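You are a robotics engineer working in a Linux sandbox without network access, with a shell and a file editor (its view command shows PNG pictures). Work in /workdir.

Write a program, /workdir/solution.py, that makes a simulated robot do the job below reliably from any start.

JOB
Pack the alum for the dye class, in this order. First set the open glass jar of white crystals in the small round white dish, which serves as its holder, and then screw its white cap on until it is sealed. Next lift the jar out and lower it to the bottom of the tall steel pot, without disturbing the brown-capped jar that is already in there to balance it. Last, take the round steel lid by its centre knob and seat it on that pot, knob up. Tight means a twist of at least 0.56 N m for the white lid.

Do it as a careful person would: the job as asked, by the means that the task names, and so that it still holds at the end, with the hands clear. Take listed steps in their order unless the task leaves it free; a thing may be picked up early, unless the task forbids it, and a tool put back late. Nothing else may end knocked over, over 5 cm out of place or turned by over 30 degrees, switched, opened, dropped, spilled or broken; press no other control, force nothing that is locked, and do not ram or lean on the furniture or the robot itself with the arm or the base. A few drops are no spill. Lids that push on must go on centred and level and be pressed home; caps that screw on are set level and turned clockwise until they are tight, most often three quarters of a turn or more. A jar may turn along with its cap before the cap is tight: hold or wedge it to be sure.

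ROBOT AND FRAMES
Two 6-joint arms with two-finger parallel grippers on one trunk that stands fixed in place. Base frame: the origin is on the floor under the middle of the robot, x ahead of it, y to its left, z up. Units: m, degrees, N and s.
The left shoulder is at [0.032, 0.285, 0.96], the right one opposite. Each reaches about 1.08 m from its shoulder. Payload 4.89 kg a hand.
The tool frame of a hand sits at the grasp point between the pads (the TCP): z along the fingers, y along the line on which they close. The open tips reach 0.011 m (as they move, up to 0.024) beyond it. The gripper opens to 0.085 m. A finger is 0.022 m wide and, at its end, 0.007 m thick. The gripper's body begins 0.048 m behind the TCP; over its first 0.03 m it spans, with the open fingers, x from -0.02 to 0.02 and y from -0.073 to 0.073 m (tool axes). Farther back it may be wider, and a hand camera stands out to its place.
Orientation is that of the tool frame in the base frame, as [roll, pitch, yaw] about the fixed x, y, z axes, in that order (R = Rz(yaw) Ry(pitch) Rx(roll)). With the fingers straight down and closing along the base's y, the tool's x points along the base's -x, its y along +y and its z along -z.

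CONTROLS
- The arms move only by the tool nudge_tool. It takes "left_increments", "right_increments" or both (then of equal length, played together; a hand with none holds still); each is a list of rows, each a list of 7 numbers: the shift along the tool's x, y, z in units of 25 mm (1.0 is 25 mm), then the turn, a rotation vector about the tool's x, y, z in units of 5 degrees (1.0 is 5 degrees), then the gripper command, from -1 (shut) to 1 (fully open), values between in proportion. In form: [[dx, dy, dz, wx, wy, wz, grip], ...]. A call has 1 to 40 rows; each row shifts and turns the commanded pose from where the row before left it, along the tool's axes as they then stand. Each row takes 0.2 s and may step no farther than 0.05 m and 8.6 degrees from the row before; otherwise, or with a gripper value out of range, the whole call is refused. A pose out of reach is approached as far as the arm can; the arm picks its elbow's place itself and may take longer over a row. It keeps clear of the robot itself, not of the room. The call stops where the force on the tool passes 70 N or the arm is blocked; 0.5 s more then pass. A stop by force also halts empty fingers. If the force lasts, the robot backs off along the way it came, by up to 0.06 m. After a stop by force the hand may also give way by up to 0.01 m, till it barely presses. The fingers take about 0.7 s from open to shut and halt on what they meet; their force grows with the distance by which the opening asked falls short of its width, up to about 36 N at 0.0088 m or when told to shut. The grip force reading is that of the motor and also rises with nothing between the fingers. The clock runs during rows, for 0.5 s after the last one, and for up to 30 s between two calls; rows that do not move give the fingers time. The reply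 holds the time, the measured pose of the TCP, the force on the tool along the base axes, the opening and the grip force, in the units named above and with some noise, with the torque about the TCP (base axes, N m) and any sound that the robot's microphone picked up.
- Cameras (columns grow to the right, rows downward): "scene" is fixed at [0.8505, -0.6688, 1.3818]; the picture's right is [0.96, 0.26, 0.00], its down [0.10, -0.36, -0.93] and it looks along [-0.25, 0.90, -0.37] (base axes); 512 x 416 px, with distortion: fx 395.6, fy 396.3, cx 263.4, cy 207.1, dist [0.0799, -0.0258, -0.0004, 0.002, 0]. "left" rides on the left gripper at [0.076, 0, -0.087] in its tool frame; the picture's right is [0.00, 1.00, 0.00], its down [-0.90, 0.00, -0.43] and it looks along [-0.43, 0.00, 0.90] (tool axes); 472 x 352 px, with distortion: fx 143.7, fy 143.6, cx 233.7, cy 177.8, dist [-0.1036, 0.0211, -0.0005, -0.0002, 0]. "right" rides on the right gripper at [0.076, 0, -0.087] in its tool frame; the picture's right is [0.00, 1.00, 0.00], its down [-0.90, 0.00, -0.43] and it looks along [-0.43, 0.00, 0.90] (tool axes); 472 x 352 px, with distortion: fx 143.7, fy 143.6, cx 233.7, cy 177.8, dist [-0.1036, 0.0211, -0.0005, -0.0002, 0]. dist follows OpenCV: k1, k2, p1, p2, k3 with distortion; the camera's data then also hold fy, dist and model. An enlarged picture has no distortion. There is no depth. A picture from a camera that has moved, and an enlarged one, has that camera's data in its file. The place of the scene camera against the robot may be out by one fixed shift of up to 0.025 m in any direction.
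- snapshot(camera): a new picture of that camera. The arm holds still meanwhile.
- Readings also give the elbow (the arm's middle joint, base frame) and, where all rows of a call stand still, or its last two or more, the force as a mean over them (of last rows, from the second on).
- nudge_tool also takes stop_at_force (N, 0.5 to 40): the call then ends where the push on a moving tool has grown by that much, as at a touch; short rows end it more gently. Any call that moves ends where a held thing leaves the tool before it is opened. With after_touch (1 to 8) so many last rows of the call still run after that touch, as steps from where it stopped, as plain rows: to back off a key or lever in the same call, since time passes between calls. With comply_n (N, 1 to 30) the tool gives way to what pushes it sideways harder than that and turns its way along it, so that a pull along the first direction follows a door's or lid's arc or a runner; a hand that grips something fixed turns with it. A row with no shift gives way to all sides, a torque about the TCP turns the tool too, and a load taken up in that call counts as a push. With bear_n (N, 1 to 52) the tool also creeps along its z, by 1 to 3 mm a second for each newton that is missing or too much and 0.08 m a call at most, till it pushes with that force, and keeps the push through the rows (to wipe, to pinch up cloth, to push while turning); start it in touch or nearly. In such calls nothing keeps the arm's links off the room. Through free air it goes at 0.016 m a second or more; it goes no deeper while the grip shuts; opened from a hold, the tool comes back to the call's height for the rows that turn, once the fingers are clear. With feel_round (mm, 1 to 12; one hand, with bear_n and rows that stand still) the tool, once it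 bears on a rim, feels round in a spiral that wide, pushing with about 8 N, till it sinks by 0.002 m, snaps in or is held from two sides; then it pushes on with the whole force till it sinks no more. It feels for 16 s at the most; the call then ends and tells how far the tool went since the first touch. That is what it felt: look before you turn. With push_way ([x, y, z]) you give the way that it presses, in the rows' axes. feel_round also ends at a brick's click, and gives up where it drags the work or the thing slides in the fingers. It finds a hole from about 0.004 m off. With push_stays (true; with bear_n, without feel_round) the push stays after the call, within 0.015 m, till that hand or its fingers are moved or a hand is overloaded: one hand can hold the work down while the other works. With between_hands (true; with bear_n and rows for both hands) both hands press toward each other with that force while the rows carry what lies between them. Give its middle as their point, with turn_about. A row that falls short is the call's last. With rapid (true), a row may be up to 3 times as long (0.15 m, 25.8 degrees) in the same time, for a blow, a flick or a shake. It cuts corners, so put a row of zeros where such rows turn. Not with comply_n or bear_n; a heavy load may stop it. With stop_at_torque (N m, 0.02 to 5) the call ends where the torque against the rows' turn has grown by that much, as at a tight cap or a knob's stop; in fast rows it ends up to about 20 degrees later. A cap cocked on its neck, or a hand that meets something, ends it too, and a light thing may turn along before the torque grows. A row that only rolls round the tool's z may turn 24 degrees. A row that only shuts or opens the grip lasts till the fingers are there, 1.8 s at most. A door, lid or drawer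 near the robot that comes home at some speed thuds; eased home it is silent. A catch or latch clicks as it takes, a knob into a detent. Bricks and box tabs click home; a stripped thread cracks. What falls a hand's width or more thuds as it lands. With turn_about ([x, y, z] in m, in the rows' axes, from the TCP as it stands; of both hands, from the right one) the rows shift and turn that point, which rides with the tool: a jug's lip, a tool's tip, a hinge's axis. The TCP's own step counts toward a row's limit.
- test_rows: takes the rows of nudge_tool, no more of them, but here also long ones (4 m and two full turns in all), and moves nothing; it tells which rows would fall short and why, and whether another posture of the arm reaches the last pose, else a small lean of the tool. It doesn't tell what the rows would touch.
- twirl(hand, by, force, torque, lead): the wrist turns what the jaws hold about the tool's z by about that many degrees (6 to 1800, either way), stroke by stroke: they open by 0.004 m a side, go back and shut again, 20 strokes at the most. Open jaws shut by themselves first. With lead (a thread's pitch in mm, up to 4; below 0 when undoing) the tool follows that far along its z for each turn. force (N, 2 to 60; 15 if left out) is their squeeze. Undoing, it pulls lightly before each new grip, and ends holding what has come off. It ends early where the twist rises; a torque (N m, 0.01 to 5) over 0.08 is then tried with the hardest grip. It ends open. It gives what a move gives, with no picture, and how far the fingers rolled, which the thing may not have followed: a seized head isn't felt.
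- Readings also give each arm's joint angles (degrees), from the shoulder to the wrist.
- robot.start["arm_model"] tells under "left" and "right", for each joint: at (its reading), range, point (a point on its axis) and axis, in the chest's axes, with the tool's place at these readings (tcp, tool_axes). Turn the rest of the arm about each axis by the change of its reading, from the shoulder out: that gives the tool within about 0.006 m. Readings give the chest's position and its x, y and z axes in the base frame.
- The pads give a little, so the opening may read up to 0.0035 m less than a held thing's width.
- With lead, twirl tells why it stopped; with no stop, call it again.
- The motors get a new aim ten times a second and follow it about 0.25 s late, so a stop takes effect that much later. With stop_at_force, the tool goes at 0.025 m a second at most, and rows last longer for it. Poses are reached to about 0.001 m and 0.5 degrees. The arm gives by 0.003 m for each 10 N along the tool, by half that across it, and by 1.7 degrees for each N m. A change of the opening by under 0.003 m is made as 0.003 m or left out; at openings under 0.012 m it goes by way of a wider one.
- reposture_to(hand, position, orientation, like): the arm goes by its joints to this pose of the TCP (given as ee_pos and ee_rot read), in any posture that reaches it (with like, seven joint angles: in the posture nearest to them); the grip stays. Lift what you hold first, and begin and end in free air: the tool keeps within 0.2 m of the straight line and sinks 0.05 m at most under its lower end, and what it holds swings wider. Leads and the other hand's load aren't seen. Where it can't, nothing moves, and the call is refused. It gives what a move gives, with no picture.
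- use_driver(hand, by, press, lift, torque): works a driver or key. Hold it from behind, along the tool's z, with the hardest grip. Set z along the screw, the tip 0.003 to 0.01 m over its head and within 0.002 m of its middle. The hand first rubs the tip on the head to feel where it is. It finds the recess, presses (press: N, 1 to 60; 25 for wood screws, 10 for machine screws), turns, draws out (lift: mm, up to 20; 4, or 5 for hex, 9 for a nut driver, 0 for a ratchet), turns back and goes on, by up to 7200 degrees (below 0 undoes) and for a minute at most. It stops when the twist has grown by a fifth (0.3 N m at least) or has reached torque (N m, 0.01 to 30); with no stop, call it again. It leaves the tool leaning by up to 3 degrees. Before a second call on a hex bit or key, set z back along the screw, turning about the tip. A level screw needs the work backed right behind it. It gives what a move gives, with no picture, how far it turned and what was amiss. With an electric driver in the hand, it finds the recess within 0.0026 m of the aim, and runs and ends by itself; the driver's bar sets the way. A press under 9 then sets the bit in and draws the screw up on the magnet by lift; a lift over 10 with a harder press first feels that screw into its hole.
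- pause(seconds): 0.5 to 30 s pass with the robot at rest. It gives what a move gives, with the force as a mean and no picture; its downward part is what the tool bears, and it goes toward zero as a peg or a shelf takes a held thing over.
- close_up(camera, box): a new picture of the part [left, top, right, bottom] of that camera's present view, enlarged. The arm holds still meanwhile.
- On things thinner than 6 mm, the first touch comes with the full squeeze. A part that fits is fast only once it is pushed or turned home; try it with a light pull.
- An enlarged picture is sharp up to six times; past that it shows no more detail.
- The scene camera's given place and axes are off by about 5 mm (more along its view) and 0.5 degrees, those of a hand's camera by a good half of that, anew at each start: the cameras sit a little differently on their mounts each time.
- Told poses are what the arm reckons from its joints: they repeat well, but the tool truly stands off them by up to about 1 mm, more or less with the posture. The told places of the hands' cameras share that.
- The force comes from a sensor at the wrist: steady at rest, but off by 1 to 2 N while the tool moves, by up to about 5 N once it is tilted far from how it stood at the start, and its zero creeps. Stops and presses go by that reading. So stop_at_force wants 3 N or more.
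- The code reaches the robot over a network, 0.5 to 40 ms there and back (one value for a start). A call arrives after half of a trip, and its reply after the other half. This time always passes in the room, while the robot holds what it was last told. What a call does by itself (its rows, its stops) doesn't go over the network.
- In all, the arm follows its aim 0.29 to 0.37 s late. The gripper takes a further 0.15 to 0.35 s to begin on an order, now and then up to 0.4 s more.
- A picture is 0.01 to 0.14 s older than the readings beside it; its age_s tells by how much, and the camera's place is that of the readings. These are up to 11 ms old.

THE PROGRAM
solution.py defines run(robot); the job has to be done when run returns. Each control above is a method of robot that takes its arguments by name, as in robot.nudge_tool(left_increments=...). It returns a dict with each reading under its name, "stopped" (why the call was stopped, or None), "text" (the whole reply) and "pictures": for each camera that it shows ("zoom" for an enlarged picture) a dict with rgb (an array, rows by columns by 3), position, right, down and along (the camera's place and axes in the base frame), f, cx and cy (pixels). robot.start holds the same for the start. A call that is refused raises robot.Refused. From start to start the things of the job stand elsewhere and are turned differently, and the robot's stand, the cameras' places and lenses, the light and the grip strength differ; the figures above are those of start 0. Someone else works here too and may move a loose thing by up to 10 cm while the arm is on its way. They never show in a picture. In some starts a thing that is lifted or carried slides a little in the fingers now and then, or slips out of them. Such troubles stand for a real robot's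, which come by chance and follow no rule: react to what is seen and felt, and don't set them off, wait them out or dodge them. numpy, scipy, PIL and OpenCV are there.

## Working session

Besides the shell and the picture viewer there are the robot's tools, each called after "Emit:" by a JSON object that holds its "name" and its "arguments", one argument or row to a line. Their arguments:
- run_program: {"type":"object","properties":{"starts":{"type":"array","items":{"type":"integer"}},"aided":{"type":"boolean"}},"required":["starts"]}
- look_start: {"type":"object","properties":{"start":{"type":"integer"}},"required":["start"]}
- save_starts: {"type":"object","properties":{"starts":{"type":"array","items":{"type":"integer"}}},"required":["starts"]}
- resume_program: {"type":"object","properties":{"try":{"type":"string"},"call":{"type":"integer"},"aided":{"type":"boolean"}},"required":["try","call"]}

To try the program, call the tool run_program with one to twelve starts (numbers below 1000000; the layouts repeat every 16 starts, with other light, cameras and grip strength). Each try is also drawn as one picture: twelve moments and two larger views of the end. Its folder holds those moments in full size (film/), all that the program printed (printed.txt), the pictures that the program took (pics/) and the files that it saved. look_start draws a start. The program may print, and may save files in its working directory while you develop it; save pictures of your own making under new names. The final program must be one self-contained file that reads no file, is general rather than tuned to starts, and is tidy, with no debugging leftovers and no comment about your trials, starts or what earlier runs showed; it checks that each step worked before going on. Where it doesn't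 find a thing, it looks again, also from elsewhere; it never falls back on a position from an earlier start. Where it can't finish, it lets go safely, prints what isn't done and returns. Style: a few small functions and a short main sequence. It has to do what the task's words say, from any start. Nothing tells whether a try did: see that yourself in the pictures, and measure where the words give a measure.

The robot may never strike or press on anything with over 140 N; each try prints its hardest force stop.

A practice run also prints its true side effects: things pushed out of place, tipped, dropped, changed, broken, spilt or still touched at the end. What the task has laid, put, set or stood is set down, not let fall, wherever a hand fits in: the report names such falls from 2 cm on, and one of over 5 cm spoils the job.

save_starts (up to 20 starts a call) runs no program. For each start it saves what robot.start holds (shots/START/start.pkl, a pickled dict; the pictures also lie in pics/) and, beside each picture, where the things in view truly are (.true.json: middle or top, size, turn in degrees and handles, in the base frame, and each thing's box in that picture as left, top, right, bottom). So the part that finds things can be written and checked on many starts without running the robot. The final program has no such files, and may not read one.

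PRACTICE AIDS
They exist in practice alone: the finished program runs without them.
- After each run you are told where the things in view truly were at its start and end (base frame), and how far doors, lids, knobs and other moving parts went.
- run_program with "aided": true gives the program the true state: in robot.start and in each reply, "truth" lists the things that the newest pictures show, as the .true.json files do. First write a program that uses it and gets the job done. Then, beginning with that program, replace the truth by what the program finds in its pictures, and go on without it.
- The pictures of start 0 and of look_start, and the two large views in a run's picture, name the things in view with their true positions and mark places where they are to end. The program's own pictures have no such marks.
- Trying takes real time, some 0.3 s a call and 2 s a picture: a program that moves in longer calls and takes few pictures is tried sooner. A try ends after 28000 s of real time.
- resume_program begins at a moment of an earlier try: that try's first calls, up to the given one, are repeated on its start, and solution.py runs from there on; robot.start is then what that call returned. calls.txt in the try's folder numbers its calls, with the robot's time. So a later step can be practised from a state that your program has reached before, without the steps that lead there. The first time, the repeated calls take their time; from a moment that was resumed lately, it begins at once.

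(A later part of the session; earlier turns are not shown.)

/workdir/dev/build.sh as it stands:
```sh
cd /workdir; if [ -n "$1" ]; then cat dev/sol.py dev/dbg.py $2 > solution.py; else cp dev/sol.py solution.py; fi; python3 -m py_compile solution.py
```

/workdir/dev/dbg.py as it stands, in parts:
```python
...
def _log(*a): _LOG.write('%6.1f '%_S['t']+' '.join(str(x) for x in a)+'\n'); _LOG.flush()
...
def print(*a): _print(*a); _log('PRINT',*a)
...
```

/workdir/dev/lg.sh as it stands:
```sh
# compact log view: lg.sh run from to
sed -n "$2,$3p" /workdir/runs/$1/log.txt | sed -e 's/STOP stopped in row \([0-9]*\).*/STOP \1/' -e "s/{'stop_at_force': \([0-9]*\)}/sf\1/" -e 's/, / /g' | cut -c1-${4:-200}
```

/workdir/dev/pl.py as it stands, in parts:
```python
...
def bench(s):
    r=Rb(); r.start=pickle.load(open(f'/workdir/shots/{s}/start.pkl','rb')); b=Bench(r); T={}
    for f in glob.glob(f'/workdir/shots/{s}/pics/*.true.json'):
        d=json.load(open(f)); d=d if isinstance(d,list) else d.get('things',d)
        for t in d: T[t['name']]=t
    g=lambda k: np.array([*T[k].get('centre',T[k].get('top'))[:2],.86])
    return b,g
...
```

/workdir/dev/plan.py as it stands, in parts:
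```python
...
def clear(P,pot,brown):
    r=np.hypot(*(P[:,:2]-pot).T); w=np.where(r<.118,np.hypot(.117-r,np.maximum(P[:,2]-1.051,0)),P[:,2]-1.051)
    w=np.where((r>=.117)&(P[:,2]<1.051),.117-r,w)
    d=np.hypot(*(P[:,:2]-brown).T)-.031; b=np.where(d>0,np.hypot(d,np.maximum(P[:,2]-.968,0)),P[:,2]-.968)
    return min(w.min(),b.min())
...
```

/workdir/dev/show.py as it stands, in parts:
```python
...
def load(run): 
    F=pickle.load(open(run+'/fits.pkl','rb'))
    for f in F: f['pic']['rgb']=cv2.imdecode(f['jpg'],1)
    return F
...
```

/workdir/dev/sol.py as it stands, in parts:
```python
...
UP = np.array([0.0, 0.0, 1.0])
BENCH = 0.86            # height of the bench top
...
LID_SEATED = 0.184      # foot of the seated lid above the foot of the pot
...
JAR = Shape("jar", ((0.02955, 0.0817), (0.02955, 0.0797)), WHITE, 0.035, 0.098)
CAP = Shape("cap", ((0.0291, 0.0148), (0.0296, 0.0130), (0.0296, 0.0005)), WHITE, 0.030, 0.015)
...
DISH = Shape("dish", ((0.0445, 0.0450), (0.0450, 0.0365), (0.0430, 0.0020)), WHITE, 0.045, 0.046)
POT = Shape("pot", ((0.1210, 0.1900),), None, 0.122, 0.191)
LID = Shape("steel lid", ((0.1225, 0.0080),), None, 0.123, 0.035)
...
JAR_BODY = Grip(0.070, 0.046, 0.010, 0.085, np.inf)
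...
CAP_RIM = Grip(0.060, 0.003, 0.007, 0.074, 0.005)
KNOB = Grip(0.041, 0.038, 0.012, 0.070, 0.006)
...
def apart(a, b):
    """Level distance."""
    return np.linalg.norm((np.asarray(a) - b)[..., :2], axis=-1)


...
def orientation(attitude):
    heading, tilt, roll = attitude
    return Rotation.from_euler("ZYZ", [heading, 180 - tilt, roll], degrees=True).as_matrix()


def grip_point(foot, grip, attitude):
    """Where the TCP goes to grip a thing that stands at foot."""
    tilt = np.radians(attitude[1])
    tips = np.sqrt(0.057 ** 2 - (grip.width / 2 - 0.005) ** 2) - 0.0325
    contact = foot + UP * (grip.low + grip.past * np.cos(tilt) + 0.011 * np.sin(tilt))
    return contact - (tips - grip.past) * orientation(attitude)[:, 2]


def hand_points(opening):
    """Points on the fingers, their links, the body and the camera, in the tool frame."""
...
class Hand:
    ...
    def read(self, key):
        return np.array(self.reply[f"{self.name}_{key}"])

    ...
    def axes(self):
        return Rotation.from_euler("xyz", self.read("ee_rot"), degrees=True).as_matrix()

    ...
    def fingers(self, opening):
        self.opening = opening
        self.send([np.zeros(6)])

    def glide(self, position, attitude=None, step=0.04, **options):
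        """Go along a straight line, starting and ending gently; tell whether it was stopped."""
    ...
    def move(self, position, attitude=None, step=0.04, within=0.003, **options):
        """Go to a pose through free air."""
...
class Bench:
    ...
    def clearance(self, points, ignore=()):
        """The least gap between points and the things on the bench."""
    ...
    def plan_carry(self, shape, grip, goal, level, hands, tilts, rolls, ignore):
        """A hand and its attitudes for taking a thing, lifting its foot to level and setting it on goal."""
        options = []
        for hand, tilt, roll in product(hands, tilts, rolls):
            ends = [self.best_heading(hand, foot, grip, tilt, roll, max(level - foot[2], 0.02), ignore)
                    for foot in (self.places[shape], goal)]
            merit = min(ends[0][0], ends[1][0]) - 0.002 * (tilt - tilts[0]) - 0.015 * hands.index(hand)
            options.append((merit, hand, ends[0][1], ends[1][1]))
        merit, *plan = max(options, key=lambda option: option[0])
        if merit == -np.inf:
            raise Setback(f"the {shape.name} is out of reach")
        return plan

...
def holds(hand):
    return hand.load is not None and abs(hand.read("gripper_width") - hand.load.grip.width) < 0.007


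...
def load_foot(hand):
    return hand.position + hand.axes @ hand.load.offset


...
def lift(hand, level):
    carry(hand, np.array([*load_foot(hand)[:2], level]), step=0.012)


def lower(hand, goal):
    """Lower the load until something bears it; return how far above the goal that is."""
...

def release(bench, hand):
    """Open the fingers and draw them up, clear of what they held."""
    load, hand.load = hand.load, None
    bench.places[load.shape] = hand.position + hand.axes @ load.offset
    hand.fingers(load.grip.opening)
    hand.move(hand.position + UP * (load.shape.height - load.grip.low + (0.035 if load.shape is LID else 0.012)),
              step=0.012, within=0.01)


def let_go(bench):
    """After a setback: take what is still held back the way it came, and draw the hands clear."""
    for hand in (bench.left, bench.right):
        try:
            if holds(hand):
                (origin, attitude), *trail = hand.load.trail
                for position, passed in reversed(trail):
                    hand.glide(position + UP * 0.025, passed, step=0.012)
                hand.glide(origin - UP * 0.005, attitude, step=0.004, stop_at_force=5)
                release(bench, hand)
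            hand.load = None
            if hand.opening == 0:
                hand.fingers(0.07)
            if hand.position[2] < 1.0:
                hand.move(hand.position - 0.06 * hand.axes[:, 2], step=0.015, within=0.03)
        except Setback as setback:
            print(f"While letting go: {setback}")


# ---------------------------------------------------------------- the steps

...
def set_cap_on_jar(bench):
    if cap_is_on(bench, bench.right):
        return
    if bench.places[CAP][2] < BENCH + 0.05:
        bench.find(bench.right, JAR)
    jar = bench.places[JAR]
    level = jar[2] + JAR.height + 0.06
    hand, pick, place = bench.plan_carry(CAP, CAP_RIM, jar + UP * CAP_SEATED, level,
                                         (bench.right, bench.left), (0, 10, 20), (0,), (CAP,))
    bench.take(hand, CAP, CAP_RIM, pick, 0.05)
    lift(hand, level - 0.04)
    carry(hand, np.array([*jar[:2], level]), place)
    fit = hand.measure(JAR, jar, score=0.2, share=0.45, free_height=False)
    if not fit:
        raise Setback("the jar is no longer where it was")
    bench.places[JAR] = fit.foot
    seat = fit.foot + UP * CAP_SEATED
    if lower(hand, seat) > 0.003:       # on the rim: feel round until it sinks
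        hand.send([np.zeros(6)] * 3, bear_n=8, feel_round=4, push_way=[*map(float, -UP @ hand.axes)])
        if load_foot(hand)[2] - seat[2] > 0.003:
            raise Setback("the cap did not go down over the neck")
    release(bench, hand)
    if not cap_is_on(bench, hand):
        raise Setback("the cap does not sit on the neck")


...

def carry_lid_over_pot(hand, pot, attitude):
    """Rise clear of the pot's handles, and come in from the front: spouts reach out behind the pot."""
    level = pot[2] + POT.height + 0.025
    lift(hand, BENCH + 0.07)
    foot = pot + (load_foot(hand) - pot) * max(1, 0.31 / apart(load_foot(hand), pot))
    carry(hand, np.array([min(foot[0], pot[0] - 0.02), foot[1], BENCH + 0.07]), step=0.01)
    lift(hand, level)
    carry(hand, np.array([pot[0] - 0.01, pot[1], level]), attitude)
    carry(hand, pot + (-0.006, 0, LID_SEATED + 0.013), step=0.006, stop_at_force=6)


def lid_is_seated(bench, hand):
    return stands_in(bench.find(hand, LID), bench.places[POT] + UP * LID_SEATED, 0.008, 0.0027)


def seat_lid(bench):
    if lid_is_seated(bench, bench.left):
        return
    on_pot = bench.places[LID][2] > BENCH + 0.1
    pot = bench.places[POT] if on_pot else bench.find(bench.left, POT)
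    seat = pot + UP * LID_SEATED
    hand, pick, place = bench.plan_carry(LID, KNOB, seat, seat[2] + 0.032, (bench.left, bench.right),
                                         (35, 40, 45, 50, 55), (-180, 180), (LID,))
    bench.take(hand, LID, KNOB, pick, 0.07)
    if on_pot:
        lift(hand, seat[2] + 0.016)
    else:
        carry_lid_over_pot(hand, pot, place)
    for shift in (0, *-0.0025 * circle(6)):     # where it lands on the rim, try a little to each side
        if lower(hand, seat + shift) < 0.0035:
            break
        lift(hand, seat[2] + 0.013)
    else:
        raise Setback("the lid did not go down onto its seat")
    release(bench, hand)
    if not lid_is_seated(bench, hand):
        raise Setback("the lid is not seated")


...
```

```bash
cd /workdir; grep -n "steel lid\* free\|PRINT\|== lower" runs/017_start13/log.txt | awk '{$1="";print}' | cut -c1-130 | sed -n 2,70p; grep "== lower" runs/017_start12/log.txt
```

```text
 99.2 fit #40 steel lid* free score 0.59 share 0.93 [0.7058 0.3388 0.8609] err [ 2.8 -1.2 0.9] tilt 0
 107.0 fit #45 steel lid* free score 0.42 share 0.77 [0.7053 0.3395 0.8614] err [ 2.3 -0.5 1.4] tilt 0
 109.7 fit #47 steel lid* free score 0.46 share 0.79 [0.7062 0.3393 0.9294] err [ 2.2 -0.7 2.4] tilt 0
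 110.9 fit #49 steel lid* free score 0.45 share 0.84 [0.7064 0.34 0.9305] err [2.4 0. 2.5] tilt 0
 115.6 fit #51 steel lid* free score 0.38 share 0.78 [0.7061 0.3389 1.0769] err [ 1.1 -1.1 1.9] tilt 0
 122.7 fit #53 steel lid* free score 0.27 share 0.67 [ 0.8779 -0.0258 1.0709] err [ 2.9 -0.8 4.9] tilt 2
 124.5 fit #55 steel lid* free score 0.30 share 0.75 [ 0.8778 -0.0302 1.058 ] err [ 2.8 -1.2 5. ] tilt 1
 125.8 fit #57 steel lid* free score 0.30 share 0.70 [ 0.886 -0.0291 1.0569] err [ 4. -1.1 5.9] tilt 2
 128.1 == lower -> 0.007422414100322738
 129.2 fit #60 steel lid* free score 0.32 share 0.76 [ 0.8827 -0.0258 1.0584] err [0.7 2.2 9.4] tilt 2
 129.2 PRINT Setback in seating the lid on the pot: the steel lid has slid in the fingers
 176.8 fit #75 steel lid* free score 0.76 share 0.88 [0.7041 0.3395 0.8596] err [ 1.1 -0.5 -0.4] tilt 0
 193.1 fit #82 steel lid* free score 0.57 share 0.89 [0.7054 0.3394 0.8612] err [ 2.4 -0.6 1.2] tilt 0
 200.3 fit #87 steel lid* free score 0.41 share 0.72 [0.7054 0.3398 0.8612] err [ 2.4 -1.2 1.2] tilt 0
 203.1 fit #89 steel lid* free score 0.45 share 0.75 [0.7053 0.3407 0.9296] err [ 2.3 -0.3 2.6] tilt 0
 204.2 fit #91 steel lid* free score 0.44 share 0.78 [0.7064 0.3398 0.9299] err [ 3.4 -1.2 2.9] tilt 1
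 208.9 fit #93 steel lid* free score 0.39 share 0.78 [0.7068 0.3399 1.0767] err [ 2.8 -1.1 2.7] tilt 1
 216.0 PRINT Setback in seating the lid on the pot: the steel lid has slid in the fingers
 257.7 fit #106 steel lid* free score 0.56 share 0.58 [0.7031 0.3448 0.8678] err [1.1 1.8 7.8] tilt 0
 257.7 fit #108 steel lid* free score 0.56 share 0.59 [0.7042 0.3436 0.8658] err [2.2 0.6 5.8] tilt 0
 263.9 fit #110 steel lid* free score 0.52 share 0.80 [0.7042 0.3425 0.8606] err [ 2.2 -0.5 0.6] tilt 0
 284.9 fit #117 steel lid* free score 0.62 share 0.90 [0.7049 0.342 0.8611] err [ 2.9 -1. 1.1] tilt 0
 292.1 fit #122 steel lid* free score 0.43 share 0.78 [0.7048 0.3424 0.8612] err [ 2.8 -0.6 1.2] tilt 0
 294.9 fit #124 steel lid* free score 0.46 share 0.82 [0.7046 0.3418 0.9298] err [ 1.6 -1.2 2.8] tilt 0
 296.0 fit #126 steel lid* free score 0.46 share 0.80 [0.7051 0.3421 0.9301] err [ 2.1 -0.9 1.1] tilt 0
 300.7 fit #128 steel lid* free score 0.39 share 0.81 [0.7057 0.3417 1.0773] err [ 1.7 -1.3 1.3] tilt 0
 307.9 fit #130 steel lid* free score 0.23 share 0.47 [ 0.8729 -0.0277 1.0754] err [-2.1 1.3 12.4] tilt 2
 307.9 PRINT Setback in seating the lid on the pot: the steel lid has slid in the fingers
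 349.3 fit #141 steel lid* free score 0.54 share 0.64 [0.7026 0.3466 0.8654] err [1.6 0.6 5.4] tilt 0
 365.5 fit #148 steel lid* free score 0.64 share 0.90 [0.7034 0.3451 0.8609] err [ 2.4 -0.9 0.9] tilt 0
 373.4 fit #153 steel lid* free score 0.42 share 0.83 [0.7032 0.3456 0.8612] err [ 2.2 -1.4 1.2] tilt 0
 376.1 fit #155 steel lid* free score 0.45 share 0.77 [0.7037 0.3459 0.93 ] err [ 1.7 -1.1 1. ] tilt 0
 377.3 fit #157 steel lid* free score 0.46 share 0.80 [0.7037 0.3459 0.9299] err [ 1.7 -1.1 0.9] tilt 0
 382.0 fit #159 steel lid* free score 0.40 share 0.78 [0.704 0.3463 1.0769] err [ 1. -0.7 2.9] tilt 1
 389.4 fit #161 steel lid* free score 0.25 share 0.42 [ 0.8745 -0.0295 1.0784] err [-1.5 -0.5 9.4] tilt 1
 389.4 PRINT Setback in seating the lid on the pot: the steel lid has slid in the fingers
 431.4 fit #172 steel lid* free score 0.65 share 0.83 [0.7007 0.3467 0.8598] err [ 1.7 -0.3 -0.2] tilt 0
 447.6 fit #179 steel lid* free score 0.59 share 0.91 [0.7022 0.3464 0.8611] err [ 3.2 -0.6 1.1] tilt 0
 455.4 fit #184 steel lid* free score 0.43 share 0.76 [0.7018 0.3472 0.8612] err [ 1.8 -0.8 1.2] tilt 0
 458.1 fit #186 steel lid* free score 0.45 share 0.79 [0.7023 0.3474 0.9302] err [ 2.3 -0.6 2.2] tilt 0
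 459.2 fit #188 steel lid* free score 0.46 share 0.81 [0.7019 0.3465 0.9302] err [ 1.9 -1.5 1.2] tilt 0
 464.0 fit #190 steel lid* free score 0.40 share 0.78 [0.7017 0.3478 1.0763] err [ 2.7 -0.2 2.3] tilt 0
 471.3 fit #192 steel lid* free score 0.23 share 0.47 [ 0.8765 -0.0308 1.0731] err [ 1.5 -0.8 8.1] tilt 2
 471.3 PRINT Setback in seating the lid on the pot: the steel lid has slid in the fingers
 513.8 fit #203 steel lid* free score 0.60 share 0.85 [0.6988 0.3481 0.8601] err [ 1.8 -0.9 0.1] tilt 0
 530.4 fit #210 steel lid* free score 0.61 share 0.93 [0.7 0.3479 0.861 ] err [ 3. -1.1 1. ] tilt 0
 539.3 fit #216 steel lid* free score 0.41 share 0.73 [0.6999 0.3484 0.8612] err [ 1.9 -0.6 1.2] tilt 0
 542.0 fit #218 steel lid* free score 0.45 share 0.80 [0.7006 0.3481 0.93 ] err [ 1.6 -0.9 1. ] tilt 0
 543.1 fit #220 steel lid* free score 0.45 share 0.78 [0.7007 0.3481 0.9298] err [ 1.7 -0.9 1.8] tilt 0
 547.8 fit #222 steel lid* free score 0.40 share 0.77 [0.6999 0.3479 1.077 ] err [ 1.9 -2.1 3. ] tilt 0
 555.2 fit #224 steel lid* free score 0.24 share 0.42 [ 0.8749 -0.0295 1.0745] err [-1.1 -0.5 8.5] tilt 1
 555.2 PRINT Setback in seating the lid on the pot: the steel lid has slid in the fingers
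 597.4 fit #235 steel lid* free score 0.62 share 0.87 [0.695 0.3497 0.8601] err [ 1. -0.3 0.1] tilt 0
 614.0 fit #242 steel lid* free score 0.61 share 0.92 [0.6964 0.3493 0.8612] err [ 2.4 -0.7 1.2] tilt 0
 621.9 fit #247 steel lid* free score 0.42 share 0.78 [0.6965 0.3501 0.8609] err [ 2.5 -0.9 0.9] tilt 0
 624.6 fit #249 steel lid* free score 0.45 share 0.74 [0.6957 0.351 0.9299] err [ 1.7 -0. 2.9] tilt 0
 625.7 fit #251 steel lid* free score 0.45 share 0.80 [0.6976 0.3502 0.9297] err [ 2.6 -0.8 2.7] tilt 0
 630.5 fit #253 steel lid* free score 0.42 share 0.78 [0.6974 0.35 1.0771] err [ 2.4 -1. 1.1] tilt 0
 637.8 fit #255 steel lid* free score 0.33 share 0.77 [ 0.8789 -0.0319 1.0761] err [ 0.9 -1.9 2.1] tilt 0
 639.7 fit #257 steel lid* free score 0.31 share 0.68 [ 0.8832 -0.0314 1.0584] err [ 1.2 -1.4 3.4] tilt 0
 641.0 fit #259 steel lid* free score 0.31 share 0.68 [ 0.8868 -0.0327 1.0572] err [ 0.8 -2.7 2.2] tilt 0
 643.2 fit #262 steel lid* free score 0.33 share 0.71 [ 0.8881 -0.032 1.0571] err [ 1.1 -2. 2.1] tilt 0
 646.1 == lower -> 0.002608907787986281
 659.7 fit #268 steel lid* free score 0.68 share 0.94 [ 0.8887 -0.0321 1.0463] err [ 1.7 -2.1 2.3] tilt 0
 659.7 PRINT Setback in seating the lid on the pot: the lid is not seated
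 660.9 fit #270 steel lid* free score 0.69 share 0.93 [ 0.8889 -0.0324 1.0462] err [ 1.9 -2.4 2.2] tilt 0
 660.9 PRINT The alum is packed.
 128.2 == lower -> 0.005635935502031675
 132.8 == lower -> 0.003621921464445732
 141.1 == lower -> 0.0031569449490542745
```

```bash
cd /workdir; n=$(grep -n "== lower" runs/017_start12/log.txt | head -1| cut -d: -f1); sh dev/lg.sh 017_start12 $((n-6)) $((n+36)) 170; grep "pot\*" runs/017_start13/log.txt | cut -c1-130; grep mount_error runs/01[57]*/log.txt | cut -c1-150
```

```text
 123.3    fit #55 steel lid* free score 0.30 share 0.72 [ 0.8793 -0.1284  1.0572] err [ 0.3 -0.4  2.2] tilt 0
 124.6 #56 L 3 sf6 [0.8803 -0.1233 1.1183] [-179.8 -40.3 -45.6] F [1.8 -0.4 -3.4] Tz -0.06 w 0.0407 q 27.7 161.7  
 124.6    fit #57 steel lid* free score 0.29 share 0.69 [ 0.8872 -0.1285  1.0557] err [ 2.2 -0.5  1.7] tilt 0
 125.7 #58 L 2 sf6 [0.8796 -0.1229 1.1184] [179.5 -39.8 -45.6] F [2.3 -0.2 -4.1] Tz -0.11 w 0.0407 q 26.8 161.3  
 125.7    fit #59 steel lid* free score 0.31 share 0.75 [ 0.884  -0.128   1.0561] err [-0.  -1.   2.1] tilt 0
 128.2 #60 L 17 sf5 [0.8802 -0.1233 1.1119] [-179.8 -40.2 -46.0] F [3.5 -1.1 -3.3] Tz -0.06 w 0.0407 q 29.0 161.2 STOP 9
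 128.2 == lower -> 0.005635935502031675
 128.2 == lift
 129.2 #61 L 2  [0.8799 -0.1233 1.1191] [-179.8 -40.2 -46.1] F [1.3 -0.1 -4.0] Tz -0.07 w 0.0407 q 27.6 161.2  
 129.2    fit #62 steel lid* free score 0.26 share 0.76 [ 0.8834 -0.1258  1.0566] err [-0.6  1.2  4.6] tilt 1
 130.3 #63 L 2 sf6 [0.8803 -0.1255 1.1186] [-179.9 -39.7 -45.5] F [2.4 -1.1 -4.5] Tz -0.04 w 0.0407 q 25.7 161.7  
 130.3    fit #64 steel lid* free score 0.25 share 0.71 [ 0.8832 -0.1274  1.0554] err [-0.8  1.6  5.4] tilt 2
 132.8 #65 L 16 sf5 [0.8806 -0.1255 1.1108] [179.6 -40.2 -45.6] F [2.2 0.6 -2.7] Tz -0.13 w 0.0407 q 28.2 161.5 STOP 10
 132.8 == lower -> 0.003621921464445732
 132.8 == lift
 134.0 #66 L 3  [0.8804 -0.1265 1.1201] [-179.8 -40.1 -46.1] F [2.2 -0.2 -4.2] Tz -0.1 w 0.0407 q 26.0 161.3  
 134.0    fit #67 steel lid* free score 0.28 share 0.71 [ 0.8839 -0.1293  1.0571] err [-0.1  0.7  4.1] tilt 1
 135.1 #68 L 2 sf6 [0.8805 -0.1264 1.1188] [-179.9 -39.5 -45.5] F [1.8 0.1 -4.3] Tz -0.09 w 0.0407 q 24.9 161.7  
 136.1 #69 L 2 sf6 [0.8815 -0.1279 1.1189] [179.6 -40.0 -45.6] F [2.4 -0.7 -4.4] Tz -0.09 w 0.0407 q 24.8 161.6  
 137.1 #70 L 2 sf6 [0.881 -0.1274 1.1191] [-179.7 -40.4 -46.1] F [2.4 -0.6 -4.8] Tz -0.09 w 0.0407 q 26.2 161.4  
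 137.1    fit #71 steel lid* free score 0.30 share 0.72 [ 0.8854 -0.131   1.0566] err [0.4 1.  3.6] tilt 1
 138.2 #72 L 2 sf6 [0.8801 -0.1267 1.1189] [-179.8 -39.9 -46.1] F [1.8 -0.7 -4.0] Tz -0.04 w 0.0407 q 25.7 161.3  
 138.2    fit #73 steel lid* free score 0.27 share 0.75 [ 0.8835 -0.1293  1.0561] err [-0.5  1.7  5.1] tilt 1
 141.1 #74 L 17 sf5 [0.8816 -0.1263 1.1099] [179.2 -40.2 -45.4] F [3.4 1.8 -3.5] Tz -0.09 w 0.0407 q 27.4 161.6 STOP 11
 141.1 == lower -> 0.0031569449490542745
 141.1 == release
 142.3 #75 L 1  [0.8811 -0.1272 1.1101] [179.9 -40.1 -45.9] F [1.8 -0.1 -1.2] Tz -0.08 w 0.0699 q 27.4 161.4  
 144.1 #76 L 6  [0.8811 -0.1276 1.1419] [179.8 -39.6 -45.3] F [1.9 -0.4 -1.5] Tz -0.06 w 0.0699 q 18.0 161.9  
 149.5 #77 L 24  [0.8218 -0.0984 1.2151] [-144.7 0.1 -126.0] F [2.3 -0.3 -0.5] Tz -0.07 w 0.0699 q 27.5 80.1  
 154.9 #78 L 24  [0.7635 -0.0715 1.2891] [-179.6 29.8 154.6] F [0.9 -0.1 -0.4] Tz -0.01 w 0.0699 q 19.0 0.4  
 154.9    fit #79 steel lid* free score 0.66 share 0.90 [ 0.8882 -0.1302  1.0444] err [2.2 0.8 0.4] tilt 0
 154.9 !!!!! fault unseated
 154.9 PRINT Setback in seating the lid on the pot: the lid is not seated
 154.9 == let_go
 156.0 #80 L 2  [0.7663 -0.071 1.2868] [179.8 29.9 153.8] F [1.4 -1.0 -0.8] Tz 0.04 w 0.0699 q 18.9 -0.3  
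 156.0    fit #81 steel lid* free score 0.70 share 0.94 [ 0.8881 -0.1301  1.0445] err [2.1 0.9 0.5] tilt 0
 156.0 PRINT The alum is packed.
 156.0 ===== drawing back
 161.5 #82 L 24  [0.4512 0.4198 1.179] [-179.8 0.2 179.9] F [0.5 -0.5 0.1] Tz 0.0 w 0.0699 q 98.8 -20.3  
 161.5 ===== drawing back
 162.5 #83 R 2  [0.4501 -0.4204 1.1802] [180.0 0.0 179.9] F [0.4 0.4 0.2] Tz 0.0 w 0.0851 q 98.6 -20.1  
   7.6    fit #4 pot* free score 0.67 share 0.97 [ 0.889  -0.0301  0.8557] err [ 2.  -0.1 -4.3] tilt 0
  86.3    fit #35 pot* free score 0.68 share 0.94 [ 0.8881 -0.0321  0.8607] err [ 1.1 -2.1  0.7] tilt 0
 180.5    fit #77 pot* free score 0.75 share 0.93 [ 0.8879 -0.0324  0.8607] err [ 0.9 -2.4  0.7] tilt 0
 272.3    fit #112 pot* free score 0.78 share 0.93 [ 0.8882 -0.0325  0.8612] err [ 1.2 -2.5  1.2] tilt 0
 353.0    fit #143 pot* free score 0.81 share 0.93 [ 0.8879 -0.0322  0.8612] err [ 0.9 -2.2  1.2] tilt 0
 435.1    fit #174 pot* free score 0.79 share 0.92 [ 0.8881 -0.0325  0.8608] err [ 1.1 -2.5  0.8] tilt 0
 517.5    fit #205 pot* free score 0.80 share 0.95 [ 0.888  -0.0324  0.861 ] err [ 1.  -2.4  1. ] tilt 0
 601.2    fit #237 pot* free score 0.80 share 0.94 [ 0.8882 -0.0324  0.861 ] err [ 1.2 -2.4  1. ] tilt 0
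runs/015_start10/log.txt:  36.7 == mount_error -> [[-3.5408, 0.9024, 4.9007, -2.6966, 3.3557, 2.4787], 0.2109]
runs/015_start10/log.txt:  70.1 == mount_error -> [[-1.6165, 0.7313, -0.0307, 7.1336, -0.4864, 0.9222], 0.2139]
runs/015_start11/log.txt:  35.9 == mount_error -> [[0.9164, 1.6273, -3.6192, 0.4812, 2.5629, 1.0054], 0.2333]
runs/015_start11/log.txt:  69.7 == mount_error -> [[-0.7941, -2.6143, 3.0576, 1.0436, 1.6318, 0.8815], 0.2127]
runs/015_start15/log.txt:  38.0 == mount_error -> [[0.427, -0.6534, -3.9497, 8.3048, 1.1337, 0.4799], 0.2956]
runs/015_start15/log.txt:  71.0 == mount_error -> [[1.4769, -0.6202, 3.6957, 0.1793, 3.9868, 1.3244], 0.3182]
runs/015_start2/log.txt:  38.2 == mount_error -> [[0.9897, -1.4025, 0.9371, 2.2688, 4.6007, 2.0302], 0.1806]
runs/015_start2/log.txt:  71.4 == mount_error -> [[-1.5296, -2.0511, 6.3254, 3.9193, 0.2044, 0.2503], 0.2221]
runs/015_start6/log.txt:  40.6 == mount_error -> [[-1.5601, 0.0869, -0.8386, -1.5548, 3.7424, 1.7884], 0.1942]
runs/015_start6/log.txt:  75.7 == mount_error -> [[0.2265, -1.2821, 2.3032, -3.1305, -1.6894, -0.7177], 0.163]
runs/015_start9/log.txt:  37.6 == mount_error -> [[-1.1288, -0.793, 0.5028, 1.8566, -5.0441, -2.1246], 0.2092]
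runs/015_start9/log.txt:  70.6 == mount_error -> [[-1.8809, -1.9589, 3.2277, -3.7765, -3.2291, -1.152], 0.2006]
runs/017_start12/log.txt:  37.8 == mount_error -> [[-1.2431, 1.092, -3.024, 2.1738, 0.6811, 0.7752], 0.2152]
runs/017_start12/log.txt:  70.2 == mount_error -> [[2.9576, 0.2749, 0.1579, -1.0543, 1.0526, -0.1735], 0.2222]
runs/017_start13/log.txt:  36.6 == mount_error -> [[1.679, -1.7587, -3.8147, 1.4526, -1.783, -1.3547], 0.2214]
runs/017_start13/log.txt:  70.0 == mount_error -> [[0.864, 2.8167, -3.0946, 0.9341, -3.6976, -1.7422], 0.1968]
```

```bash
cd /workdir; cat dev/pl.py | head -40; grep -h "steel lid\* free" runs/013_start5/log.txt | awk '{$1="";print}' | cut -c1-120 | sed -n 8,22p
```

```text
import sys,glob,json,pickle,numpy as np,time
sys.path.insert(0,'/workdir/dev')
import sol
from sol import *
class Rb: pass
def bench(s):
    r=Rb(); r.start=pickle.load(open(f'/workdir/shots/{s}/start.pkl','rb')); b=Bench(r); T={}
    for f in glob.glob(f'/workdir/shots/{s}/pics/*.true.json'):
        d=json.load(open(f)); d=d if isinstance(d,list) else d.get('things',d)
        for t in d: T[t['name']]=t
    g=lambda k: np.array([*T[k].get('centre',T[k].get('top'))[:2],.86])
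    return b,g
if __name__=='__main__':
  for s in range(16):
    b,g=bench(s); pot=g('mordant pot'); b.places={POT:pot,DISH:g('weighing dish'),CLOSED_JAR:g('weighing dish')+UP*.008,BROWN_JAR:pot+(.005,.059,0)}
    h,pick,a,spot=plan_into_pot(b); tcp=grip_point(spot,JAR_TOP,a); W,J,F=h.wrist(tcp,a)
    arm=np.vstack([np.linspace(W,J,9),np.linspace(J,F,13)])
    print(s,pot[:2],h.name,np.round(pick),np.round(a),(spot-pot)[:2].round(3),'hand %.3f arm %.3f wall %.3f brown %.3f'%(b.clearance(tcp+hand_points(.072)@orientation(a).T,(CLOSED_JAR,)),b.clearance(arm,(CLOSED_JAR,)),.1165-.035-apart(spot,pot),apart(spot,b.places[BROWN_JAR])-.071))
 fit #227 steel lid* free score 0.63 share 0.91 [0.7592 0.3146 0.8609] err [ 2.2 -0.4 0.9] tilt 0
 fit #232 steel lid* free score 0.38 share 0.74 [0.7595 0.3152 0.8612] err [ 2.5 -0.8 1.2] tilt 0
 fit #234 steel lid* free score 0.24 share 0.52 [0.7571 0.3252 1.0737] err [ 1.1 7.2 18.7] tilt 4
 fit #236 steel lid* free score 0.24 share 0.76 [ 0.8994 -0.1263 1.0734] err [15.4 9.7 31.4] tilt 10
 fit #247 steel lid* free score 0.48 share 0.85 [0.7508 0.299 0.8632] err [1.8 0. 3.2] tilt 0
 fit #254 steel lid* free score 0.65 share 0.88 [0.7516 0.298 0.861 ] err [ 2.6 -1. 1. ] tilt 0
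 fit #259 steel lid* free score 0.41 share 0.80 [0.7517 0.2983 0.8612] err [ 2.7 -0.7 1.2] tilt 0
 fit #261 steel lid* free score 0.43 share 0.72 [0.7514 0.2989 1.0764] err [ 2.4 -0.1 1.4] tilt 0
 fit #263 steel lid* free score 0.35 share 0.70 [ 0.8883 -0.1319 1.077 ] err [ 1.3 -1.9 3. ] tilt 0
 fit #265 steel lid* free score 0.36 share 0.72 [ 0.8887 -0.1304 1.0605] err [ 1.7 -1.4 2.5] tilt 0
 fit #269 steel lid* free score 0.37 share 0.73 [ 0.8889 -0.1319 1.0596] err [ 1.9 -1.9 1.6] tilt 0
 fit #275 steel lid* free score 0.70 share 0.97 [ 0.8882 -0.1306 1.0456] err [ 1.2 -0.6 1.6] tilt 0
```

```bash
cd /workdir; python3 - <<'E'
s=open('dev/sol.py').read()
def rep(a,b):
    global s
    assert s.count(a)==1,a
    s=s.replace(a,b)
a=s.index("    for shift in (0, *-0.0025"); b=s.index("    release(bench, hand)\n    if not lid_is_seated")
s=s[:a]+"    lower(hand, seat)\n"+s[b:]
rep("LID_SEATED, 0.008, 0.0027)","LID_SEATED, 0.004, 0.0027)")
a=s.index("def let_go("); b=s.index("# ---------------------------------------------------------------- the steps")
s=s[:a]+'''def put_down(bench, hand):
    """Take the load back the way it came and release it; the lid, once over the pot, is left there."""
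    (origin, attitude), *trail = hand.load.trail
    if hand.load.shape is LID and apart(load_foot(hand), bench.places[POT]) < 0.025:
        origin, attitude, trail = hand.position - UP * 0.05, hand.attitude, []
    for position, passed in reversed(trail):
        hand.glide(position + UP * 0.025, passed, step=0.012)
    hand.glide(origin - UP * 0.005, attitude, step=0.004, stop_at_force=5)
    release(bench, hand)


def let_go(bench):
    """After a setback: put down what is still held, and draw the hands clear."""
    for hand in (bench.left, bench.right):
        try:
            if holds(hand):
                put_down(bench, hand)
            hand.load = None
            if hand.opening == 0:
                hand.fingers(0.07)
            if hand.position[2] < 1.0:
                hand.move(hand.position - 0.06 * hand.axes[:, 2], step=0.015, within=0.03)
        except Setback as setback:
            print(f"While letting go: {setback}")


'''+s[b:]
rep("def carry_lid_over_pot(hand, pot, attitude):","def carry_lid_over_pot(hand, pot, level, attitude):")
rep("    level = pot[2] + POT.height + 0.025\n    lift(hand, BENCH","    lift(hand, BENCH")
rep("    seat = pot + UP * LID_SEATED\n    hand, pick, place = bench.plan_carry(LID, KNOB, seat, seat[2] + 0.032,","    seat, level = pot + UP * LID_SEATED, pot[2] + POT.height + 0.035\n    hand, pick, place = bench.plan_carry(LID, KNOB, seat, level,")
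rep("carry_lid_over_pot(hand, pot, place)","carry_lid_over_pot(hand, pot, level, place)")
open('dev/sol.py','w').write(s)
E
cat > dev/pl2.py <<'E'
from pl import *
for s in range(16):
    b,g=bench(s); pot=g('mordant pot'); lid=g('stock pot lid'); b.places={POT:pot,DISH:g('weighing dish'),LID:lid}
    out=[]
    for lv in (.025,.035):
        h,p,q=b.plan_carry(LID,KNOB,pot+UP*LID_SEATED,pot[2]+.191+lv,(b.left,b.right),(35,40,45,50,55),(-180,180),(LID,))
        out+=[h.name,np.round(p),np.round(q)]
    b.places[LID]=pot+UP*.188
    h,p,q=b.plan_carry(LID,KNOB,pot+UP*LID_SEATED,pot[2]+.191+.035,(b.left,b.right),(35,40,45,50,55),(-180,180),(LID,))
    print(s,pot[:2],lid[:2],*out,'| retake',h.name,np.round(p),np.round(q))
E
cd dev; python3 pl2.py
```

```text
0 [0.887 0.02 ] [0.746 0.407] left [ -10.   35. -180.] [ -37.   35. -180.] left [ -10.   35. -180.] [ -37.   35. -180.] | retake left [ -37.   35. -180.] [ -37.   35. -180.]
1 [ 0.887 -0.13 ] [0.805 0.261] left [ -22.   40. -180.] [ -46.   40. -180.] left [ -22.   40. -180.] [ -46.   40. -180.] | retake left [ -46.   40. -180.] [ -46.   40. -180.]
2 [ 0.887 -0.13 ] [0.758 0.259] left [ -22.   40. -180.] [ -46.   40. -180.] left [ -22.   40. -180.] [ -46.   40. -180.] | retake left [ -46.   40. -180.] [ -46.   40. -180.]
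3 [ 0.887 -0.03 ] [0.722 0.36 ] left [ -14.   35. -180.] [ -40.   35. -180.] left [ -14.   35. -180.] [ -40.   35. -180.] | retake left [ -40.   35. -180.] [ -40.   35. -180.]
4 [0.937 0.02 ] [0.736 0.437] left [  -7.   35. -180.] [ -37.   35. -180.] left [  -7.   35. -180.] [ -37.   35. -180.] | retake left [ -37.   35. -180.] [ -37.   35. -180.]
5 [ 0.887 -0.13 ] [0.802 0.273] left [ -21.   40. -180.] [ -46.   40. -180.] left [ -21.   40. -180.] [ -46.   40. -180.] | retake left [ -46.   40. -180.] [ -46.   40. -180.]
6 [ 0.937 -0.08 ] [0.869 0.27 ] left [ -21.   45. -180.] [ -42.   45. -180.] left [ -21.   45. -180.] [ -42.   45. -180.] | retake right [  -7.   35. -180.] [  -7.   35. -180.]
7 [ 0.887 -0.03 ] [0.857 0.344] left [ -16.   35. -180.] [ -40.   35. -180.] left [ -16.   35. -180.] [ -40.   35. -180.] | retake left [ -40.   35. -180.] [ -40.   35. -180.]
8 [ 0.887 -0.08 ] [0.801 0.284] left [ -20.   35. -180.] [ -43.   35. -180.] left [ -20.   35. -180.] [ -43.   35. -180.] | retake left [ -43.   35. -180.] [ -43.   35. -180.]
9 [ 0.887 -0.13 ] [0.796 0.22 ] left [ -25.   40. -180.] [ -46.   40. -180.] left [ -25.   40. -180.] [ -46.   40. -180.] | retake left [ -46.   40. -180.] [ -46.   40. -180.]
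10 [0.887 0.02 ] [0.818 0.418] left [ -10.   35. -180.] [ -37.   35. -180.] left [ -10.   35. -180.] [ -37.   35. -180.] | retake left [ -37.   35. -180.] [ -37.   35. -180.]
11 [0.937 0.02 ] [0.811 0.397] left [ -11.   35. -180.] [ -37.   35. -180.] left [ -11.   35. -180.] [ -37.   35. -180.] | retake left [ -37.   35. -180.] [ -37.   35. -180.]
12 [ 0.887 -0.13 ] [0.821 0.226] left [ -24.   40. -180.] [ -46.   40. -180.] left [ -24.   40. -180.] [ -46.   40. -180.] | retake left [ -46.   40. -180.] [ -46.   40. -180.]
13 [ 0.887 -0.03 ] [0.703 0.34 ] left [ -15.   35. -180.] [ -40.   35. -180.] left [ -15.   35. -180.] [ -40.   35. -180.] | retake left [ -40.   35. -180.] [ -40.   35. -180.]
14 [0.887 0.07 ] [0.833 0.451] left [  -8.   35. -180.] [ -34.   35. -180.] left [  -8.   35. -180.] [ -34.   35. -180.] | retake left [ -34.   35. -180.] [ -34.   35. -180.]
15 [ 0.937 -0.08 ] [0.788 0.244] left [ -23.   45. -180.] [ -42.   45. -180.] left [ -23.   45. -180.] [ -42.   45. -180.] | retake right [  -7.   35. -180.] [  -7.   35. -180.]
```

```bash
cd /workdir; sed -i 's/- 0.002 \* (tilt - tilts\[0\]) - 0.015 \* hands.index(hand)/- 0.0015 * (tilt - tilts[0]) - 0.02 * hands.index(hand)/' dev/sol.py; cat > dev/pl3.py <<'E'
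from pl import *
for s in range(16):
    b,g=bench(s); pot=g('mordant pot'); dish=g('weighing dish'); cap=pot+(-.217,-.21,0); b.places={POT:pot,DISH:dish,JAR:g('alum jar'),CAP:cap}
    h,p,q=b.plan_carry(JAR,JAR_BODY,dish+UP*.008,.86+.058,(b.right,b.left),(0,10,20),(0,),(JAR,))
    r=b.clearance(grip_point(b.places[JAR],JAR_BODY,p)+hand_points(.085)@orientation(p).T,(JAR,))
    b.places[JAR]=dish+UP*.008
    h2,p2,q2=b.plan_carry(CAP,CAP_RIM,dish+UP*.0975,.868+.158,(b.right,b.left),(0,10,20),(0,),(CAP,))
    b.places[LID]=pot+UP*.188
    h3,p3,q3=b.plan_carry(LID,KNOB,pot+UP*LID_SEATED,pot[2]+.191+.035,(b.left,b.right),(35,40,45,50,55),(-180,180),(LID,))
    print(s,h.name,np.round(p),np.round(q),'%.3f'%r,'|',h2.name,np.round(p2),np.round(q2),'|',h3.name,np.round(p3))
E
cd dev; python3 pl3.py
cat > fault2.py <<'E'

# ======== lid set down off centre, over and over ========
STEPS=(STEPS[0],)+(STEPS[-1],)*9
_OFF=[(0,.003,0),(0,-.003,0),(-.003,0,0),(0,.0045,0),(-.0045,0,0),(0,-.0045,0),(-.010,0,0),(-.012,.012,0)]
_st={'skip':False,'off':None}
_seat=seat_lid
_att2=attempt
def attempt(b,name,step):
    if step is _seat and LID in b.places and _OFF: _st.update(skip=True,off=_OFF.pop(0))
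    return _att2(b,name,step)
_seated=lid_is_seated
def lid_is_seated(b,h):
    if _st['skip']:
        _st['skip']=False; return False
    r=_seated(b,h); t=_T['stock pot lid']; p=_T['mordant pot']
    _log('JUDGE',r,((b.places[LID]-b.places[POT]-UP*LID_SEATED)*1000).round(1),'true',(np.subtract(t['centre'],p['centre'])*1000).round(1),t['tilt'],'pot',p['centre'])
    return r
_lower=lower
def lower(hand,goal):
    off,_st['off']=_st['off'],None
    if off: _log('JUDGE offset',off)
    return _lower(hand,goal+(off or 0))
E
cd ..; sh dev/build.sh dbg dev/fault2.py
```

```text
0 right [21.  0.  0.] [28.  0.  0.] 0.057 | right [9. 0. 0.] [28.  0.  0.] | left [ -37.   35. -180.]
1 right [11.  0.  0.] [24.  0.  0.] 0.064 | right [-5.  0.  0.] [24.  0.  0.] | left [ -46.   40. -180.]
2 right [49.  0.  0.] [18.  0.  0.] 0.040 | right [-5.  0.  0.] [18.  0.  0.] | left [ -46.   40. -180.]
3 right [12.  0.  0.] [27.  0.  0.] 0.035 | right [4. 0. 0.] [27.  0.  0.] | left [ -40.   35. -180.]
4 right [16.  0.  0.] [26.  0.  0.] 0.039 | right [8. 0. 0.] [26.  0.  0.] | left [ -37.   35. -180.]
5 right [12.  0.  0.] [23.  0.  0.] 0.007 | right [-5.  0.  0.] [23.  0.  0.] | left [ -46.   40. -180.]
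6 right [11.  0.  0.] [19.  0.  0.] 0.045 | right [-0.  0.  0.] [19.  0.  0.] | left [ -42.   45. -180.]
7 right [44.  0.  0.] [31.  0.  0.] 0.041 | right [4. 0. 0.] [31.  0.  0.] | left [ -40.   35. -180.]
8 right [-2.  0.  0.] [23.  0.  0.] 0.030 | right [-0.  0.  0.] [23.  0.  0.] | left [ -43.   35. -180.]
9 right [10.  0.  0.] [23.  0.  0.] 0.001 | right [-5.  0.  0.] [23.  0.  0.] | left [ -46.   40. -180.]
10 right [50.  0.  0.] [29.  0.  0.] 0.035 | right [9. 0. 0.] [29.  0.  0.] | left [ -37.   35. -180.]
11 right [18.  0.  0.] [32.  0.  0.] 0.048 | right [8. 0. 0.] [32.  0.  0.] | left [ -37.   35. -180.]
12 right [-17.   0.   0.] [18.  0.  0.] 0.038 | right [-5.  0.  0.] [18.  0.  0.] | left [ -46.   40. -180.]
13 right [18.  0.  0.] [31.  0.  0.] 0.068 | right [4. 0. 0.] [31.  0.  0.] | left [ -40.   35. -180.]
14 right [30.  0.  0.] [35.  0.  0.] 0.034 | right [13.  0.  0.] [35.  0.  0.] | left [ -34.   35. -180.]
15 right [-12.   0.   0.] [19.  0.  0.] 0.036 | right [-0.  0.  0.] [19.  0.  0.] | left [ -42.   45. -180.]
```

Emit:
{"name": "run_program", "arguments": {
  "starts": [15,13],
  "aided": true
}}

```text
start 15: the program ran to its end; ended at 691 s after 330 calls; force stops 0; side effects: something was spilt; picture: runs/018_start15/film.png
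truly, at the start (base frame, m): alum jar middle [0.753, -0.181, 0.909], turned 142.0 degrees; weighing dish top [0.724, -0.048, 0.868], turned 90.0 degrees; mordant pot middle [0.937, -0.08, 0.956], turned -91.0 degrees; stock pot lid middle [0.788, 0.244, 0.89], turned 9.0 degrees
truly, at the end (base frame, m): alum jar middle [0.753, -0.181, 0.909], turned 142.0 degrees; weighing dish top [0.724, -0.048, 0.868], turned 90.0 degrees; mordant pot middle [0.937, -0.082, 0.956], turned -91.0 degrees; stock pot lid middle [0.927, -0.082, 1.078], turned -11.0 degrees; white lid middle [0.72, -0.29, 0.867], turned -90.0 degrees
truly, parts that move: woad dye bottle pump slides from 0 (shut) to 13 (open) mm: -0 at the start, -0 to 1.3 on the way, -0 at the end; dye bench second drawer slides from 0 (shut) to 340 (open) mm: 0 at the start, 0 to 0 on the way, 0 at the end; madder dye bottle pump slides from 0 (shut) to 13 (open) mm: -0 at the start, -0 to -0 on the way, -0 at the end; right hot plate heat dial turns from 210 (shut) to 0 (open) degrees: 210 at the start, 210 to 210 on the way, 210 at the end; weld dye bottle pump slides from 0 (shut) to 13 (open) mm: -0 at the start, -0 to -0 on the way, -0 at the end; small spray bottle trigger turns from 0 (shut) to 20 (open) degrees: -0 at the start, -0 to -0 on the way, -0 at the end; kitchen scale tare button slides from 0 (shut) to 2 (open) mm: -0 at the start, -0 to -0 on the way, -0 at the end
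Setback in seating the lid on the pot: the steel lid is no longer where it was
Setback in seating the lid on the pot: the lid is not seated
Setback in seating the lid on the pot: the left hand was stopped: stopped in row 5 (left hand): the force on the tool changed by as much as was asked; the commanded pose now lies on the row's line, as far along as the tool got
Setback in seating the lid on the pot: the steel lid has slid in the fingers
Setback in seating the lid on the pot: the lid is not seated
Setback in seating the lid on the pot: the steel lid is no longer where it was
Setback in seating the lid on the pot: the steel lid is no longer where it was
Setback in seating the lid on the pot: the steel lid is no longer where it was
Setback in seating the lid on the pot: the steel lid is no longer where it was
Setback in seating the lid on the pot: the steel lid is no longer where it was
Setback in seating the lid on the pot: the steel lid is no longer where it was
Setback in seating the lid on the pot: the steel lid is no longer where it was
Not done: seating the lid on the pot, seating the lid on the pot

start 13: the program ran to its end; ended at 941 s after 451 calls; force stops 0; side effects: something was spilt; picture: runs/018_start13/film.png
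truly, at the start (base frame, m): alum jar middle [0.607, -0.104, 0.909], turned -98.0 degrees; weighing dish top [0.614, 0.074, 0.868], turned 119.0 degrees; mordant pot middle [0.887, -0.03, 0.956], turned -91.0 degrees; stock pot lid middle [0.703, 0.34, 0.89], turned -112.0 degrees
truly, at the end (base frame, m): alum jar middle [0.607, -0.104, 0.909], turned -98.0 degrees; weighing dish top [0.614, 0.074, 0.868], turned 119.0 degrees; mordant pot middle [0.888, -0.03, 0.956], turned -91.0 degrees; stock pot lid middle [0.887, -0.031, 1.074], turned -137.0 degrees; kitchen scale tare button middle [0.684, -0.455, 0.879], slid to -0.0 (shut 0.0, open 0.002); white lid middle [0.67, -0.24, 0.867], turned -90.0 degrees; kitchen scale middle [0.77, -0.4, 0.869], turned -90.0 degrees
truly, parts that move: woad dye bottle pump slides from 0 (shut) to 13 (open) mm: -0 at the start, -0 to 3.6 on the way, -0 at the end; dye bench second drawer slides from 0 (shut) to 340 (open) mm: 0 at the start, 0 to 0 on the way, 0 at the end; madder dye bottle pump slides from 0 (shut) to 13 (open) mm: -0 at the start, -0 to -0 on the way, -0 at the end; weld dye bottle pump slides from 0 (shut) to 13 (open) mm: -0 at the start, -0 to -0 on the way, -0 at the end; right hot plate heat dial turns from 210 (shut) to 0 (open) degrees: 210 at the start, 210 to 210 on the way, 210 at the end; dye bench first drawer slides from 0 (shut) to 340 (open) mm: 0 at the start, 0 to 0 on the way, 0 at the end; small spray bottle trigger turns from 0 (shut) to 20 (open) degrees: -0 at the start, -0 to -0 on the way, -0 at the end; kitchen scale tare button slides from 0 (shut) to 2 (open) mm: -0 at the start, -0 to -0 on the way, -0 at the end
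Setback in seating the lid on the pot: the steel lid has slid in the fingers
Setback in seating the lid on the pot: the lid is not seated
Setback in seating the lid on the pot: the left hand was stopped: stopped in row 8 (left hand): the force on the tool changed by as much as was asked; the commanded pose now lies on the row's line, as far along as the tool got
Setback in seating the lid on the pot: the steel lid is not to be seen
Setback in seating the lid on the pot: the steel lid is not to be seen
Setback in seating the lid on the pot: the steel lid is not to be seen
Setback in seating the lid on the pot: the steel lid is not to be seen
Setback in seating the lid on the pot: the steel lid is not to be seen
Setback in seating the lid on the pot: the steel lid is not to be seen
Setback in seating the lid on the pot: the steel lid is not to be seen
Setback in seating the lid on the pot: the left hand was stopped: stopped in row 8 (left hand): the force on the tool changed by as much as was asked; the commanded pose now lies on the row's line, as far along as the tool got
Not done: seating the lid on the pot
```

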